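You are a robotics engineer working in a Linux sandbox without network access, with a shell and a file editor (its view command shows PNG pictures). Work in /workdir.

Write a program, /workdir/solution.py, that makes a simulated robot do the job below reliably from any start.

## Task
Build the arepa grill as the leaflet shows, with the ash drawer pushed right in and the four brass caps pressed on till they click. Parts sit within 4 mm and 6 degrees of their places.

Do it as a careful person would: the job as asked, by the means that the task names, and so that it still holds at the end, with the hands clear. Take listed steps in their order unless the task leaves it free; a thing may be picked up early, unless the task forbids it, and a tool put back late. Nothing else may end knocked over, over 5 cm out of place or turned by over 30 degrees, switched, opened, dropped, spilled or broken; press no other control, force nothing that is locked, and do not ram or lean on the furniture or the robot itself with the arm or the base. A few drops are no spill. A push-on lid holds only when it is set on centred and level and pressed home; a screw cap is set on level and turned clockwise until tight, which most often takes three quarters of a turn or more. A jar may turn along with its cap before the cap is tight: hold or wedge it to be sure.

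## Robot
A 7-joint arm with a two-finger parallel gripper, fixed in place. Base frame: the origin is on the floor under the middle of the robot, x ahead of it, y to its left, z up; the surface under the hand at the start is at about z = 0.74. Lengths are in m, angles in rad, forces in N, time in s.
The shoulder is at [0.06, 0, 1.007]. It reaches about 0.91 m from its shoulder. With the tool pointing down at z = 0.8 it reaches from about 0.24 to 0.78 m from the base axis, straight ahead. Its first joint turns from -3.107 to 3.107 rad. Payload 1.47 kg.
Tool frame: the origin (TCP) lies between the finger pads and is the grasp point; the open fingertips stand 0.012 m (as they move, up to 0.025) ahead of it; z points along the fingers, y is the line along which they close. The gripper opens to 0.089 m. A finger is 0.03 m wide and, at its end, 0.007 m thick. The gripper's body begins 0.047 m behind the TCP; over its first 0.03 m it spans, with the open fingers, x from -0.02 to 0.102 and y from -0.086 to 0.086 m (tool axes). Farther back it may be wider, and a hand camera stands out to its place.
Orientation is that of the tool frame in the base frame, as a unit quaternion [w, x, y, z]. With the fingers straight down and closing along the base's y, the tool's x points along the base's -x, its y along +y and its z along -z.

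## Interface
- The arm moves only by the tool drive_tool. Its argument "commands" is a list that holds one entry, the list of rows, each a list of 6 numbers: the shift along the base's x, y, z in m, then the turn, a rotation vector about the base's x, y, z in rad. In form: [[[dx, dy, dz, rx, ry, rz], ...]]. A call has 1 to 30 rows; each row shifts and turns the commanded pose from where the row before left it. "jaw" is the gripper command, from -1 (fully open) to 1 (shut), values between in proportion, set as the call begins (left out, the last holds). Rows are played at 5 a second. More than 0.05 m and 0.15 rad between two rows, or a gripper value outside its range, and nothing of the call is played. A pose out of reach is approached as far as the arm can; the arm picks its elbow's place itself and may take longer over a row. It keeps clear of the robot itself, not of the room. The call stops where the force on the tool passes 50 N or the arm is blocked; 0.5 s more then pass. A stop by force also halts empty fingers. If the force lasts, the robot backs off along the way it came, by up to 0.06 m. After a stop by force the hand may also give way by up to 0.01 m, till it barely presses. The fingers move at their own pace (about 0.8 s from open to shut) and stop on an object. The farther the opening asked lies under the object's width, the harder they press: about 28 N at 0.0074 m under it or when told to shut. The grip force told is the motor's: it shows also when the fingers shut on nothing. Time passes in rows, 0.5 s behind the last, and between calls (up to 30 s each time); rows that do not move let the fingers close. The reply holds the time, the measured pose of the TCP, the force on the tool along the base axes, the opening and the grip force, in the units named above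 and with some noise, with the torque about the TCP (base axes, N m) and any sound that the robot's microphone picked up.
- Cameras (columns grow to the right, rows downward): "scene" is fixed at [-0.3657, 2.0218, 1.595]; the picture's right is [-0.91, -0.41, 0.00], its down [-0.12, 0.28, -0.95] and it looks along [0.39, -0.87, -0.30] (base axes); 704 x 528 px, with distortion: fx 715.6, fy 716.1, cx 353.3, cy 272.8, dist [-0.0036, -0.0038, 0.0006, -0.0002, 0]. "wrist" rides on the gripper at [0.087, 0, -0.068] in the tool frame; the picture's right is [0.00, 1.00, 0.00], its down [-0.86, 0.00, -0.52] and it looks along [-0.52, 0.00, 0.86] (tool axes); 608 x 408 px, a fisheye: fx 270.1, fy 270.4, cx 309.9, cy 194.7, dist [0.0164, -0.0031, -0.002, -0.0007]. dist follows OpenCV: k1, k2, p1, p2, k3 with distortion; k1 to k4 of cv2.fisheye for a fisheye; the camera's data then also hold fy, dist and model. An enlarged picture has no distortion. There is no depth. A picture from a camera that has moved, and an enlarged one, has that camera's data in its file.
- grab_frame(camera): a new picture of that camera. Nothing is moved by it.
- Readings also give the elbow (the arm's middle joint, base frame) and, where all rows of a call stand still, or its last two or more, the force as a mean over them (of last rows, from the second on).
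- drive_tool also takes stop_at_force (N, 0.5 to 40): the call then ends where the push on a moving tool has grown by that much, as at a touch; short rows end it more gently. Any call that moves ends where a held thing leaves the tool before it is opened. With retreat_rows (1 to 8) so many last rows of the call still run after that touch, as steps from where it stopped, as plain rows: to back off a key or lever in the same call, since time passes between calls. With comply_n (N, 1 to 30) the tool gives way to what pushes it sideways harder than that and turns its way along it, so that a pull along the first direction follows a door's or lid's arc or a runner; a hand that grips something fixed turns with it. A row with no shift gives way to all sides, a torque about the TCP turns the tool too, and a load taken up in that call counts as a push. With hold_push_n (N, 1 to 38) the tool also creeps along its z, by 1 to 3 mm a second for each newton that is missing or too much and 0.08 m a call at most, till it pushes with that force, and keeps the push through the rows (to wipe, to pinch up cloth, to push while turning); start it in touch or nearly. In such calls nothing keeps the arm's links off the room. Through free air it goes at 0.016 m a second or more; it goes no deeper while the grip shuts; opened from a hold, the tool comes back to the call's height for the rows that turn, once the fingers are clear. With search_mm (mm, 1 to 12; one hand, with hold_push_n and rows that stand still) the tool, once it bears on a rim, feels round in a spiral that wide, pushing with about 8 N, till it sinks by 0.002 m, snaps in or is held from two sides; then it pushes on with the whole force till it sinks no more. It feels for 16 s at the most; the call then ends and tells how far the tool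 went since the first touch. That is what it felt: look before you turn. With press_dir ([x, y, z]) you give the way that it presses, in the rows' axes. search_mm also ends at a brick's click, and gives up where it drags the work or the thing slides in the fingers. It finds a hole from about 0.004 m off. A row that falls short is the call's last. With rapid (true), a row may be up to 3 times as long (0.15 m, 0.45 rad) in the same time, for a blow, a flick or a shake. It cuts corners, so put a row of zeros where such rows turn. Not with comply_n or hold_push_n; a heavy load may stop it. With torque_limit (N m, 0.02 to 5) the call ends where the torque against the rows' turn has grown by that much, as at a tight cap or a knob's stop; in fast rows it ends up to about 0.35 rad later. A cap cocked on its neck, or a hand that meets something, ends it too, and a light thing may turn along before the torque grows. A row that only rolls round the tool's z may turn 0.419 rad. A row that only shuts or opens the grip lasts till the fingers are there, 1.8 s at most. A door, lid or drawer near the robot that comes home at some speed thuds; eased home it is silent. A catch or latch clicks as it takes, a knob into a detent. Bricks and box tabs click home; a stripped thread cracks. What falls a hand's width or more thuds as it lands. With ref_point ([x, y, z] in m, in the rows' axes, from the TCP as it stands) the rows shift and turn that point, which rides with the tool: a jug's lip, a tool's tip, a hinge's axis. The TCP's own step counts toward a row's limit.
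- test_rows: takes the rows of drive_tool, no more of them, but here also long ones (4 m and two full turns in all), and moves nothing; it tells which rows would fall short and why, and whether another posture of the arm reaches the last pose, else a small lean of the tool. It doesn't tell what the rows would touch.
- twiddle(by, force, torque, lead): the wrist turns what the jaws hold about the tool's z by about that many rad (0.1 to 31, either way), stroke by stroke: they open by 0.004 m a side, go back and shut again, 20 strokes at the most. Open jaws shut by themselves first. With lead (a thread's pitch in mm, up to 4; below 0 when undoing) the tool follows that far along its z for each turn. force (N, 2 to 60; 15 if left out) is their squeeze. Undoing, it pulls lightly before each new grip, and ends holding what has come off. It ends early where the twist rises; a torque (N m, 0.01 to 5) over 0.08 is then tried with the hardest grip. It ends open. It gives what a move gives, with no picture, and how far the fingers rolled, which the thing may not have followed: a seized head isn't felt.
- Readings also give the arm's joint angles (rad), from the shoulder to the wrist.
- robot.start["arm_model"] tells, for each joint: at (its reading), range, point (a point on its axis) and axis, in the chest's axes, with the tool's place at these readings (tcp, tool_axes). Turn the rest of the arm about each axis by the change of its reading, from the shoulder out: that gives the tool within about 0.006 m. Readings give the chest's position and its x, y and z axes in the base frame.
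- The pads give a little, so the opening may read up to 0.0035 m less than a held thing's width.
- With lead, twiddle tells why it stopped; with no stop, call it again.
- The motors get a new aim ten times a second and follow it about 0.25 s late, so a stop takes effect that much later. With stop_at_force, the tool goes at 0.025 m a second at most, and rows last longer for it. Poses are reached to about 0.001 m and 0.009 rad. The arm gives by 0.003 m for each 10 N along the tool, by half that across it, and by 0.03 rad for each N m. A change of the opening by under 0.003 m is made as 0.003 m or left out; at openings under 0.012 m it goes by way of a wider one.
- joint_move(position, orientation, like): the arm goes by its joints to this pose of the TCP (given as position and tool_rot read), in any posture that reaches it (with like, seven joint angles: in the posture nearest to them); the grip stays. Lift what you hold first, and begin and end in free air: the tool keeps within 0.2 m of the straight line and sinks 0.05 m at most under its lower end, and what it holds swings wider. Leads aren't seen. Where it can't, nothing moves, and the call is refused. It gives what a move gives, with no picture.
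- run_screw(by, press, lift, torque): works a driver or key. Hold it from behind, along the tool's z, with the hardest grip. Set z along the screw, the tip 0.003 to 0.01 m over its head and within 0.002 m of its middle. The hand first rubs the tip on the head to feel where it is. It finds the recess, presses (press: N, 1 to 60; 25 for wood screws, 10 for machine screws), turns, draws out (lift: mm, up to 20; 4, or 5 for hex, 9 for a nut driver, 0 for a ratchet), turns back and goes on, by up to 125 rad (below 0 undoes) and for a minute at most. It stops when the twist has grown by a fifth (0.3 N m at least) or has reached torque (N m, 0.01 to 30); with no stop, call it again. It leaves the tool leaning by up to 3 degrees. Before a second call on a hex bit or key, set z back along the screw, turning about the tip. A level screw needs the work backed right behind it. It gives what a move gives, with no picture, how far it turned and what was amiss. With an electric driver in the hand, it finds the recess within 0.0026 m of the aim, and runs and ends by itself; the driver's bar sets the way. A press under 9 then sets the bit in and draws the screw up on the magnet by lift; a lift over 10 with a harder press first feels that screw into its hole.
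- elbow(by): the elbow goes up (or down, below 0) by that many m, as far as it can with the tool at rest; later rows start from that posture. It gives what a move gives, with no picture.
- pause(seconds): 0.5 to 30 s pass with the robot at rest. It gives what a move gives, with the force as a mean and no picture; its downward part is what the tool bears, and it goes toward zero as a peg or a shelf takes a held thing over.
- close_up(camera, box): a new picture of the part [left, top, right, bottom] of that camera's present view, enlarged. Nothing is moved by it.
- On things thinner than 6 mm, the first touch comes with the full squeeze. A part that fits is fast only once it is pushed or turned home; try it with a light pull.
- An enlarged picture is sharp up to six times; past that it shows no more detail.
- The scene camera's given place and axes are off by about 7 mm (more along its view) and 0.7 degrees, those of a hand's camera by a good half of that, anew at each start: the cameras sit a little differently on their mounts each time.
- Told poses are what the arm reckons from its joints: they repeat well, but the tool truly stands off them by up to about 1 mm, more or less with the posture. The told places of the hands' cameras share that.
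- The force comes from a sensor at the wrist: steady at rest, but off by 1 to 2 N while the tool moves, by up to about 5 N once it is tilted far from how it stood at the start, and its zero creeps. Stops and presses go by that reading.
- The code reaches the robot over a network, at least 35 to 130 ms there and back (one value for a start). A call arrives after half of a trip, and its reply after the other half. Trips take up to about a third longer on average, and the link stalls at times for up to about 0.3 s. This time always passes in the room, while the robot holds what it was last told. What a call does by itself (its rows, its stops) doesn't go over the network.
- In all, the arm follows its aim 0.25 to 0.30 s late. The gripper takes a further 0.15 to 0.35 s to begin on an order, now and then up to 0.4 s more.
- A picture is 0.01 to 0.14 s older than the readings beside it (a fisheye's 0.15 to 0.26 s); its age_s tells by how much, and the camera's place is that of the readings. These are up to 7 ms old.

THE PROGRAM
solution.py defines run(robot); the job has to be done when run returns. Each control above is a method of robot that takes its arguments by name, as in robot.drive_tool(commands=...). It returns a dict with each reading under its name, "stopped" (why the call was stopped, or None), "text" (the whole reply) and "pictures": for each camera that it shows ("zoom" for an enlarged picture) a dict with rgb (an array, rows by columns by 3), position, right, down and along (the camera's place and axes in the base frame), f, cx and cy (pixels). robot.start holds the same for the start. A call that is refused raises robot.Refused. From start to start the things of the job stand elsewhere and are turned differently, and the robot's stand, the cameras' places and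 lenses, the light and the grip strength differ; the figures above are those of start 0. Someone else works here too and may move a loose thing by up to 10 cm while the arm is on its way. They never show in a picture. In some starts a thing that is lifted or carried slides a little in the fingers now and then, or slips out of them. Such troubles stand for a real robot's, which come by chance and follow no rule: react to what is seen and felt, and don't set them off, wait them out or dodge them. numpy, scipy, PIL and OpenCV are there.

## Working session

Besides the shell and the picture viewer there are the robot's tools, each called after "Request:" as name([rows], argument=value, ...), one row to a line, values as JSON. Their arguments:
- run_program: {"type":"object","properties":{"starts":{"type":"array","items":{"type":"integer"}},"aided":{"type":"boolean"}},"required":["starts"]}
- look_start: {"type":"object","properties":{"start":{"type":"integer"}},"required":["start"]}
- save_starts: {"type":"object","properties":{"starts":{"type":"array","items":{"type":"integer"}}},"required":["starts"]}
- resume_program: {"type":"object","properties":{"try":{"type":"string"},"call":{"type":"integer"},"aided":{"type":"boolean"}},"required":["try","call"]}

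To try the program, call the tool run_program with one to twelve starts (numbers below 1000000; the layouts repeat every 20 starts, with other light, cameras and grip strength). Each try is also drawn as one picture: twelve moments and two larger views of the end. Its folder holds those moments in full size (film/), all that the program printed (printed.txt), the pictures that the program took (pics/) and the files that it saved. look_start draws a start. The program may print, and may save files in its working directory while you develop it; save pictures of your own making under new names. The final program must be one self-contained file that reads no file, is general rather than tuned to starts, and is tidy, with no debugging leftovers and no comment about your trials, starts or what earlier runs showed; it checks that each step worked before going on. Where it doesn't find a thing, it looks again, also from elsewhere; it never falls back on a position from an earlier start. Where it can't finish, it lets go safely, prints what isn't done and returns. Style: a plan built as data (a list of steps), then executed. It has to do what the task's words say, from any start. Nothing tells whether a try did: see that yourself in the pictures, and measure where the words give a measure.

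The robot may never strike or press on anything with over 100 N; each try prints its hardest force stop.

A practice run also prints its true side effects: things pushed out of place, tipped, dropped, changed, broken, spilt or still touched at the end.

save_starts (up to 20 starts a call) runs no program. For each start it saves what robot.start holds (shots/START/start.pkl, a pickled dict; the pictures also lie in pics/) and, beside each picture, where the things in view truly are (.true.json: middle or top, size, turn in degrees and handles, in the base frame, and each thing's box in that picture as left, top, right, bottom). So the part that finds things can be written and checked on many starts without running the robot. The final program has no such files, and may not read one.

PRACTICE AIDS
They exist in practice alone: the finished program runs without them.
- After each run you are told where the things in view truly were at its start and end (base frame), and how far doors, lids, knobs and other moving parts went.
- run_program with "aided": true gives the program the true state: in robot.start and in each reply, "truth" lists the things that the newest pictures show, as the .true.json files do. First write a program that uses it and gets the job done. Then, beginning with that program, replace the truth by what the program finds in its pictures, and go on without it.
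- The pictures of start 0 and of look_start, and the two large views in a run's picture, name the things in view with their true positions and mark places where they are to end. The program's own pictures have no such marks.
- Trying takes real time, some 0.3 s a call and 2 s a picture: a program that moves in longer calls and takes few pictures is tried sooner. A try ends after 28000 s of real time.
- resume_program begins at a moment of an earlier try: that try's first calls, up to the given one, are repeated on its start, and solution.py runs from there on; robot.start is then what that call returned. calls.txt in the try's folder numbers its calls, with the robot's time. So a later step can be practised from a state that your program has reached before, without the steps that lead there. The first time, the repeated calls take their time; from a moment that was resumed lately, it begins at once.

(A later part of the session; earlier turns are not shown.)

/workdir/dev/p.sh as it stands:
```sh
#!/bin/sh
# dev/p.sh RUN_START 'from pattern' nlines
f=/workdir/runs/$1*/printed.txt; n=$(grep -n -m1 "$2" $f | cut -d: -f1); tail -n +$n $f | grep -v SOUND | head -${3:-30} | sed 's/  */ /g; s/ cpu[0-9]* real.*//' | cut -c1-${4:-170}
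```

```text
                                                                                                                                                                                                                                                                                                                                                                                                                                                                                                                                                                                                                                                                                                                                                                                                                                                                                                                                                                                                                                                                                                                                                                                                                                                                                                                                                                                                                                                                                                                                                                                                                                                                                                                                                                                                                                                                                                                                                                                                                                                                                                                                                                                                                                                                                                                                                                                                                                                                                   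                                                                           END c905 t2080 cpu677 real2463 rss279

start 87: the program ran to its end; ended at 1207 s after 544 calls; force stops 0; side effects: none; picture: runs/018_start87/film.png
truly, at the start (base frame, m): grill base middle [0.612, -0.113, 0.757], turned -137.0 degrees; grooved corner post middle [0.435, 0.24, 0.813], turned -90.0 degrees; grooved corner post middle [0.435, 0.186, 0.813], turned -90.0 degrees; grooved corner post middle [0.435, 0.132, 0.813], turned -90.0 degrees; grooved corner post middle [0.435, 0.078, 0.813], turned -90.0 degrees; notched side panel middle [0.689, 0.165, 0.797], turned -90.0 degrees; ledged end panel middle [0.584, 0.165, 0.797], turned -90.0 degrees; notched side panel middle [0.639, 0.165, 0.797], turned -90.0 degrees; ledged end panel middle [0.531, 0.165, 0.797], turned -90.0 degrees; ash drawer middle [0.68, -0.571, 0.749], turned -91.0 degrees; charcoal grate middle [0.599, -0.343, 0.762], turned 1.0 degrees; grill bar middle [0.399, -0.518, 0.765], turned 0.0 degrees; grill bar middle [0.427, -0.518, 0.765], turned 0.0 degrees; grill bar middle [0.453, -0.518, 0.765], turned 0.0 degrees; grill bar middle [0.481, -0.518, 0.765], turned 0.0 degrees; grill bar middle [0.509, -0.518, 0.765], turned 0.0 degrees
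truly, at the end (base frame, m): grill base middle [0.572, -0.116, 0.757], turned -85.0 degrees; grooved corner post middle [0.511, -0.227, 0.815], turned -85.0 degrees; grooved corner post middle [0.493, -0.017, 0.815], turned -85.0 degrees; grooved corner post middle [0.65, -0.215, 0.815], turned -85.0 degrees; grooved corner post middle [0.633, -0.005, 0.815], turned -85.0 degrees; notched side panel middle [0.502, -0.121, 0.821], turned 95.0 degrees; ledged end panel middle [0.581, -0.221, 0.821], turned -175.0 degrees; notched side panel middle [0.642, -0.11, 0.821], turned 95.0 degrees; ledged end panel middle [0.563, -0.011, 0.821], turned -175.0 degrees; ash drawer middle [0.47, 0.41, 0.749], turned -88.0 degrees; charcoal grate middle [0.67, -0.37, 0.762], turned 31.0 degrees; grill bar middle [0.399, -0.518, 0.765], turned 0.0 degrees; grill bar middle [0.427, -0.518, 0.765], turned 0.0 degrees; grill bar middle [0.453, -0.518, 0.765], turned 0.0 degrees; grill bar middle [0.481, -0.518, 0.765], turned 0.0 degrees; grill bar middle [0.509, -0.518, 0.765], turned 0.0 degrees
                                                                                                                                                                                                                                                                                                                                                                                                                                                                                                                                                                                                                                                                                                                                                                                                                                                                                                                                                                                                                                                                                                                                                                                                                                                                                                                                                 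                                                                                                                                                                                                                                                                                                                                                                                                                                                                                                                                                                                                                                                                                                                                                                                                                                                                                                                                                                                                                                                                                                                                                                                                             END c544 t1207 cpu181 real1451 rss290

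start 88: the program ran to its end; ended at 1422 s after 670 calls; force stops 0; side effects: none; picture: runs/018_start88/film.png
truly, at the start (base frame, m): grill base middle [0.49, -0.055, 0.757], turned -175.0 degrees; grooved corner post middle [0.385, 0.24, 0.813], turned -90.0 degrees; grooved corner post middle [0.385, 0.186, 0.813], turned -90.0 degrees; grooved corner post middle [0.385, 0.132, 0.813], turned -90.0 degrees; grooved corner post middle [0.385, 0.078, 0.813], turned -90.0 degrees; notched side panel middle [0.639, 0.165, 0.797], turned -90.0 degrees; ledged end panel middle [0.534, 0.165, 0.797], turned -90.0 degrees; notched side panel middle [0.589, 0.165, 0.797], turned -90.0 degrees; ledged end panel middle [0.481, 0.165, 0.797], turned -90.0 degrees; ash drawer middle [0.693, -0.515, 0.749], turned -57.0 degrees; charcoal grate middle [0.575, -0.264, 0.762], turned 18.0 degrees; grill bar middle [0.349, -0.518, 0.765], turned 0.0 degrees; grill bar middle [0.377, -0.518, 0.765], turned 0.0 degrees; grill bar middle [0.403, -0.518, 0.765], turned 0.0 degrees; grill bar middle [0.431, -0.518, 0.765], turned 0.0 degrees; grill bar middle [0.459, -0.518, 0.765], turned 0.0 degrees
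truly, at the end (base frame, m): grill base middle [0.566, -0.148, 0.757], turned -85.0 degrees; grooved corner post middle [0.506, -0.259, 0.815], turned 6.0 degrees; grooved corner post middle [0.487, -0.05, 0.815], turned -84.0 degrees; grooved corner post middle [0.645, -0.247, 0.815], turned -85.0 degrees; grooved corner post middle [0.626, -0.037, 0.815], turned -85.0 degrees; notched side panel middle [0.496, -0.155, 0.821], turned 95.0 degrees; ledged end panel middle [0.576, -0.253, 0.821], turned -175.0 degrees; notched side panel middle [0.636, -0.142, 0.821], turned 95.0 degrees; ledged end panel middle [0.557, -0.043, 0.821], turned -175.0 degrees; ash drawer middle [0.632, -0.471, 0.749], turned -86.0 degrees; charcoal grate middle [0.47, 0.411, 0.762], turned -162.0 degrees; grill bar middle [0.349, -0.518, 0.765], turned 0.0 degrees; grill bar middle [0.377, -0.518, 0.765], turned 0.0 degrees; grill bar middle [0.403, -0.518, 0.765], turned 0.0 degrees; grill bar middle [0.431, -0.518, 0.765], turned 0.0 degrees; grill bar middle [0.459, -0.518, 0.765], turned 0.0 degrees
                                                                                                                                                                                                                                                                                                                                                                                                                                                                                                                                                                                                                                                                                                                                                                                                                                                                                                                                                                                                                                                                                                                                                                                                                                                                                                                                             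                                                                                                                                                                                                                                                                                                                                                                                                                                                                                                                                                                                                                                                                                                                                                                                                                                                                                                                                                                                                                                                                                                                                                                                                                 END c670 t1422 cpu176 real1595 rss457

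start 89: the program ran to its end; ended at 1479 s after 662 calls; force stops 0; side effects: none; picture: runs/018_start89/film.png
truly, at the start (base frame, m): grill base middle [0.641, 0.012, 0.757], turned 14.0 degrees; grooved corner post middle [0.485, 0.39, 0.813], turned -90.0 degrees; grooved corner post middle [0.485, 0.336, 0.813], turned -90.0 degrees; grooved corner post middle [0.485, 0.282, 0.813], turned -90.0 degrees; grooved corner post middle [0.485, 0.228, 0.813], turned -90.0 degrees; notched side panel middle [0.739, 0.315, 0.797], turned -90.0 degrees; ledged end panel middle [0.634, 0.315, 0.797], turned -90.0 degrees; notched side panel middle [0.689, 0.315, 0.797], turned -90.0 degrees; ledged end panel middle [0.581, 0.315, 0.797], turned -90.0 degrees; ash drawer middle [0.803, -0.429, 0.749], turned 119.0 degrees; charcoal grate middle [0.672, -0.207, 0.762], turned 1.0 degrees; grill bar middle [0.449, -0.368, 0.765], turned 0.0 degrees; grill bar middle [0.477, -0.368, 0.765], turned 0.0 degrees; grill bar middle [0.503, -0.368, 0.765], turned 0.0 degrees; grill bar middle [0.531, -0.368, 0.765], turned 0.0 degrees; grill bar middle [0.559, -0.368, 0.765], turned 0.0 degrees
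truly, at the end (base frame, m): grill base middle [0.603, 0.02, 0.757], turned -73.0 degrees; grooved corner post middle [0.565, -0.101, 0.815], turned -163.0 degrees; grooved corner post middle [0.506, 0.101, 0.815], turned -74.0 degrees; grooved corner post middle [0.7, -0.061, 0.815], turned -74.0 degrees; grooved corner post middle [0.64, 0.14, 0.815], turned -73.0 degrees; notched side panel middle [0.535, 0.0, 0.821], turned -73.0 degrees; ledged end panel middle [0.633, -0.08, 0.821], turned -163.0 degrees; notched side panel middle [0.67, 0.04, 0.821], turned 106.0 degrees; ledged end panel middle [0.574, 0.121, 0.821], turned -163.0 degrees; ash drawer middle [0.511, -0.57, 0.749], turned 89.0 degrees; charcoal grate middle [0.672, -0.207, 0.762], turned 1.0 degrees; grill bar middle [0.449, -0.368, 0.765], turned 0.0 degrees; grill bar middle [0.477, -0.368, 0.765], turned 0.0 degrees; grill bar middle [0.503, -0.368, 0.765], turned 0.0 degrees; grill bar middle [0.531, -0.368, 0.765], turned 0.0 degrees; grill bar middle [0.559, -0.368, 0.765], turned 0.0 degrees
                                                                                                                                                                                                                                                                                                                                                                                                                                                                                                                                                                                                                                                                                                                                                                                                                                                                                                                                                                                                                                                                                                                                                                                                                                                                                                                                                          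                                                                                                                                                                                                                                                                                                                                                                                                                                                                                                                                                                                                                                                                                                                                                                                                                                                                                                                                                                                                                                                                                                                                                                                                    END c662 t1479 cpu219 real1657 rss460

start 90: the program ran to its end; ended at 1220 s after 591 calls; force stops 0; side effects: none; picture: runs/018_start90/film.png
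truly, at the start (base frame, m): grill base middle [0.552, 0.105, 0.757], turned -24.0 degrees; grooved corner post middle [0.435, 0.44, 0.813], turned -90.0 degrees; grooved corner post middle [0.435, 0.386, 0.813], turned -90.0 degrees; grooved corner post middle [0.435, 0.332, 0.813], turned -90.0 degrees; grooved corner post middle [0.435, 0.278, 0.813], turned -90.0 degrees; notched side panel middle [0.689, 0.365, 0.797], turned -90.0 degrees; ledged end panel middle [0.584, 0.365, 0.797], turned -90.0 degrees; notched side panel middle [0.639, 0.365, 0.797], turned -90.0 degrees; ledged end panel middle [0.531, 0.365, 0.797], turned -90.0 degrees; ash drawer middle [0.677, -0.339, 0.749], turned 106.0 degrees; charcoal grate middle [0.649, -0.138, 0.762], turned -18.0 degrees; grill bar middle [0.399, -0.318, 0.765], turned 0.0 degrees; grill bar middle [0.427, -0.318, 0.765], turned 0.0 degrees; grill bar middle [0.453, -0.318, 0.765], turned 0.0 degrees; grill bar middle [0.481, -0.318, 0.765], turned 0.0 degrees; grill bar middle [0.509, -0.318, 0.765], turned 0.0 degrees
truly, at the end (base frame, m): grill base middle [0.556, 0.076, 0.757], turned -104.0 degrees; grooved corner post middle [0.463, -0.009, 0.815], turned 166.0 degrees; grooved corner post middle [0.513, 0.194, 0.815], turned 166.0 degrees; grooved corner post middle [0.599, -0.043, 0.815], turned -104.0 degrees; grooved corner post middle [0.649, 0.161, 0.815], turned -104.0 degrees; notched side panel middle [0.488, 0.092, 0.821], turned -104.0 degrees; ledged end panel middle [0.531, -0.026, 0.821], turned 166.0 degrees; notched side panel middle [0.624, 0.059, 0.821], turned -104.0 degrees; ledged end panel middle [0.582, 0.178, 0.821], turned 166.0 degrees; ash drawer middle [0.69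, -0.35, 0.749], turned 101.0 degrees; charcoal grate middle [0.67, -0.13, 0.762], turned -138.0 degrees; grill bar middle [0.399, -0.318, 0.765], turned 0.0 degrees; grill bar middle [0.427, -0.318, 0.765], turned 0.0 degrees; grill bar middle [0.453, -0.318, 0.765], turned 0.0 degrees; grill bar middle [0.481, -0.318, 0.765], turned 0.0 degrees; grill bar middle [0.509, -0.318, 0.765], turned 0.0 degrees
                                                                                                                                                                                                                                                                                                                                                                                                                                                                                                                                                                                                                                                                                                                                                                                                                                                                                                                                                                                                                                                                                                                                                                                                                                                                                                                                                                                                                                                                                                                                                                                                                                                                                                                                                                                                                                                                                                                                                                                                                                                                      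                                                                                                                                                                                                                                                                                                                                                                                                                                                                                        END c591 t1220 cpu145 real1400 rss292

start 91: the program ran to its end; ended at 1161 s after 571 calls; force stops 0; side effects: none; picture: runs/018_start91/film.png
truly, at the start (base frame, m): grill base middle [0.61, 0.035, 0.757], turned 55.0 degrees; grooved corner post middle [0.435, 0.39, 0.813], turned -90.0 degrees; grooved corner post middle [0.435, 0.336, 0.813], turned -90.0 degrees; grooved corner post middle [0.435, 0.282, 0.813], turned -90.0 degrees; grooved corner post middle [0.435, 0.228, 0.813], turned -90.0 degrees; notched side panel middle [0.689, 0.315, 0.797], turned -90.0 degrees; ledged end panel middle [0.584, 0.315, 0.797], turned -90.0 degrees; notched side panel middle [0.639, 0.315, 0.797], turned -90.0 degrees; ledged end panel middle [0.531, 0.315, 0.797], turned -90.0 degrees; ash drawer middle [0.79, -0.434, 0.749], turned 86.0 degrees; charcoal grate middle [0.622, -0.202, 0.762], turned -1.0 degrees; grill bar middle [0.399, -0.368, 0.765], turned 0.0 degrees; grill bar middle [0.427, -0.368, 0.765], turned 0.0 degrees; grill bar middle [0.453, -0.368, 0.765], turned 0.0 degrees; grill bar middle [0.481, -0.368, 0.765], turned 0.0 degrees; grill bar middle [0.509, -0.368, 0.765], turned 0.0 degrees
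truly, at the end (base frame, m): grill base middle [0.606, 0.018, 0.757], turned -65.0 degrees; grooved corner post middle [0.586, -0.106, 0.815], turned -155.0 degrees; grooved corner post middle [0.499, 0.085, 0.815], turned -65.0 degrees; grooved corner post middle [0.714, -0.048, 0.815], turned -66.0 degrees; grooved corner post middle [0.626, 0.143, 0.815], turned -65.0 degrees; notched side panel middle [0.543, -0.011, 0.821], turned 115.0 degrees; ledged end panel middle [0.65, -0.076, 0.821], turned -156.0 degrees; notched side panel middle [0.671, 0.048, 0.821], turned 115.0 degrees; ledged end panel middle [0.563, 0.114, 0.821], turned -156.0 degrees; ash drawer middle [0.711, -0.431, 0.749], turned 109.0 degrees; charcoal grate middle [0.671, -0.232, 0.762], turned 29.0 degrees; grill bar middle [0.399, -0.368, 0.765], turned 0.0 degrees; grill bar middle [0.427, -0.368, 0.765], turned 0.0 degrees; grill bar middle [0.453, -0.368, 0.765], turned 0.0 degrees; grill bar middle [0.481, -0.368, 0.765], turned 0.0 degrees; grill bar middle [0.509, -0.368, 0.765], turned 0.0 degrees
                                                                                                                                                                                                                                                                                                                                                                                                                                                                                                                                                                                                                                                                                                                                                                                                                                                                                                                                                                                                                                                                                                                                                                                                                                                                                                                                             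                                                                                                                                                                                                                                                                                                                                                                                                                                                                                                                                                                                                                                                                                                                                                                                                                                                                                                                                                                                                                                                                                                                                                                                                                 END c571 t1161 cpu125 real1344 rss297
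```

```bash
cd /workdir; cat > dev/o.sh <<'E'
#!/bin/sh
# dev/o.sh RUN -> troubles per start
for d in /workdir/runs/$1_*; do echo "${d##*start}: $(grep -h "^[a-zA-Z]\|HARNESS" $d/printed.txt | sed 's/^Not done: \([^,]*\).*/NOT DONE \1/; s/ of [0-9]//; s/  HARNESS drop \([a-z]*\).*/H-\1/' | grep -v "harness drop" | uniq -c | sed 's/^ *1 //; s/^ *\([0-9]*\) /\1x /' | tr '\n' ';' | cut -c1-420) unfolds $(grep -c '^  unfold' $d/printed.txt)"; done
E
chmod +x dev/o.sh; dev/o.sh 018
```

```text
80: drawer 1: there is no grip for the drawer;drawer 1: the arm was stopped on its way;3x drawer 1: there is no grip for the drawer;NOT DONE drawer 1; unfolds 3
81: 4x drawer 1: there is no grip for the drawer;NOT DONE drawer 1; unfolds 4
82: grate 1: the arm was stopped on its way;bar 3: the arm was stopped on its way;bar 3: the bar is not seen in its place;bar 6: the arm was stopped on its way; unfolds 6
83: 4x side panel 1: the side panel did not go down;NOT DONE side panel 1; unfolds 3
84: 4x drawer 1: there is no grip for the drawer;NOT DONE drawer 1; unfolds 3
85: base: the arm was stopped on its way;drawer 1: the arm was stopped on its way;4x drawer 1: there is no grip for the drawer;NOT DONE drawer 1; unfolds 4
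86: 4x base: the base could not be brought into place;NOT DONE base; unfolds 3
87: 4x drawer 1: there is no grip for the drawer;NOT DONE drawer 1; unfolds 3
88: 2x post 4: the post is not seen in the fingers;4x drawer 1: there is no grip for the drawer;NOT DONE drawer 1; unfolds 6
89: post 4: the arm was stopped on its way;drawer 1: the fingers met something;drawer 1: the arm was stopped on its way;4x drawer 1: there is no grip for the drawer;NOT DONE drawer 1; unfolds 4
90: 4x drawer 1: there is no grip for the drawer;NOT DONE drawer 1; unfolds 6
91: 4x drawer 1: there is no grip for the drawer;NOT DONE drawer 1; unfolds 2
```

```bash
cd /workdir && dev/p.sh 018_start83 '== side panel 1' 22; echo; dev/p.sh 018_start86 '== base' 60 130 | grep -v " cap sup\| grate sup\|unfold"
```

```text
== side panel 1 of 2 c198 t365
 take side panel [638.0 266.1 749.2] cost 0.0 lean 0 w 3 stretch 0.565 roll -65
 s56 c201 side panel sup 0.82/163 d[-0.0 -1.7 -0.0][-1.4 0.0 -0.0]
 s57 c208 side panel (held) sup 0.60>0.67>0.68/90 d[1.4 -0.3 6.4][0.3 4.9 0.2]
 s58 c208 base sup 0.81/503 d[0.9 -0.6 0.0][0.0 0.0 -0.1]
 c211 t396 at [611.0 -7.4 890.3] F[0.4 -1.7 -1.4] w2.7 touch 
side panel 1 of 2: the side panel did not go down
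== side panel 1 of 2 c212 t401
 s59 c214 side panel (held) sup 0.46>0.52>0.55/96 d[-1.0 0.2 -4.8][0.4 -13.1 0.8]
 s60 c214 base sup 0.81/485 d[-0.3 0.2 0.0][0.0 0.0 0.1]
 c216 t410 at [611.0 -4.1 889.9] F[0.0 -1.0 -0.8] w2.7 touch 
side panel 1 of 2: the side panel did not go down
== side panel 1 of 2 c217 t414
 s61 c219 side panel (held) sup 0.43>0.49>0.66/91 d[0.4 -0.3 2.3][0.4 -18.2 -0.4]
 s62 c219 base sup 0.80/519 d[-0.1 0.3 0.0][0.0 0.0 0.0]
 c221 t422 at [608.9 -0.3 921.2] F[-1.6 2.9 -2.6] w2.7 touch 
side panel 1 of 2: the side panel did not go down
== side panel 1 of 2 c222 t425
 s63 c224 side panel (held) sup 0.52>0.57>0.65/92 d[0.4 -0.4 2.1][0.8 -11.6 0.4]
 s64 c224 base sup 0.83/515 d[-0.0 0.2 0.0][0.0 0.0 -0.1]
 c228 t436 at [607.5 5.5 895.3] F[-1.0 3.1 -4.3] w2.7 touch 
side panel 1 of 2: the side panel did not go down

== base c39 t85
 height 0.7400 mount [-3.9 0.5 0.7]
 s9 c41 base sup 0.84/668 d[-0.2 0.2 0.0][0.0 0.0 0.0]
 shift grate tilt 0 to [630 -230 740] tilt 0 drop 0 lean 0>0 cpu16
 take grate [622.4 -84.9 740.0] cost 0.0 lean 0 w 11 stretch 0.494 roll -15
 c55 t110 at [630.0 -230.2 788.2] F[-0.8 0.3 -2.4] w11.5 touch 
 let go at [266.5 235.9 1.2] F[-0.8 0.3 -2.4] w11.5
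 shift cap tilt 0 to [450 -250 740] tilt 0 drop 0 lean 0>0 cpu18
 take cap [518.2 -138.4 740.0] cost 0.0 lean 0 w 28 stretch 0.403 roll 13
 c69 t142 at [450.6 -249.9 769.6] F[-0.1 -0.2 -0.2] w27.6 touch 
 let go at [280.9 56.0 1.6] F[-0.1 -0.2 -0.2] w27.6
 drag 1 18 from [386.1 29.1] -88 to [401.0 39.0] -23
 s19 c77 base sup 0.79/686 d[0.3 -0.1 0.0][0.0 0.0 -0.1]
 c81 t167 at [429.6 63.5 771.4] F[-2.7 0.9 0.5] w70.3 stopped in row 10: the held thing left the tool; the commanded pose is now t
 s20 c87 base sup 0.83/609 d[-0.6 -0.1 0.0][0.0 0.0 -1.2]
 drag 1 10 from [378.5 21.8] -52 to [403.3 36.7] -27
 s25 c94 base sup 0.82/683 d[0.5 -0.4 0.0][0.0 0.0 -0.1]
 c99 t196 at [431.4 93.4 771.7] F[-4.6 -4.8 5.4] w66.7 stopped in row 1: the held thing left the tool; the commanded pose is now t
 s26 c105 base sup 0.75/680 d[5.0 -2.7 0.0][0.0 0.0 0.1]
 drag 0 29 from [404.3 33.5] -29 to [524.1 28.6] -29
 s31 c112 base sup 0.86/622 d[0.4 -0.2 0.0][0.0 0.0 -0.0]
 c119 t239 at [319.2 37.3 778.0] F[-2.3 0.1 2.3] w7.2 stopped in row 7: the force on the tool passed its limit at 54 N (the readin
 new keys {'stops so far': '1, the hardest at 54 N'}
 s32 c124 base sup 0.77/687 d[0.6 0.8 0.0][0.0 0.0 -0.0]
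 drag 0 29 from [406.2 33.9] -29 to [526.0 29.0] -29
 s37 c131 base sup 0.86/617 d[0.1 -0.5 0.0][0.0 0.0 0.0]
 c137 t280 at [319.7 38.7 778.1] F[-1.8 0.1 0.1] w7.2 stopped in row 6: the force on the tool passed its limit at 50 N (the readin
 s38 c142 base sup 0.76/682 d[0.1 -0.3 0.0][0.0 0.0 -0.1]
 drag 0 29 from [406.4 34.2] -29 to [526.2 29.3] -29
 s42 c148 base sup 0.87/627 d[0.1 -0.1 0.0][0.0 0.0 0.0]
 c153 t317 at [319.2 38.7 777.6] F[-2.5 -1.5 3.4] w7.2 stopped in row 6: the force on the tool passed its limit at 55 N (the readi
 s43 c158 base sup 0.75/676 d[0.0 -0.2 0.0][0.0 0.0 -0.1]
 drag 0 29 from [406.3 34.4] -30 to [526.1 29.5] -30
```

```bash
cd /workdir && ls runs | tail -30 && wc -l src/*
```

```text
016_start47
016_start50
016_start53
016_start54
016_start56
016_start58
017_start60
017_start61
017_start63
017_start65
017_start66
017_start69
017_start71
017_start73
017_start74
017_start75
017_start78
017_start79
018_start80
018_start81
018_start82
018_start83
018_start84
018_start85
018_start86
018_start87
018_start88
018_start89
018_start90
018_start91
   177 src/10_geom.py
   137 src/20_models.py
   222 src/30_vision.py
   151 src/35_bench.py
   195 src/37_search.py
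   203 src/40_arm.py
   411 src/45_scene.py
   636 src/50_job.py
  2132 total
```

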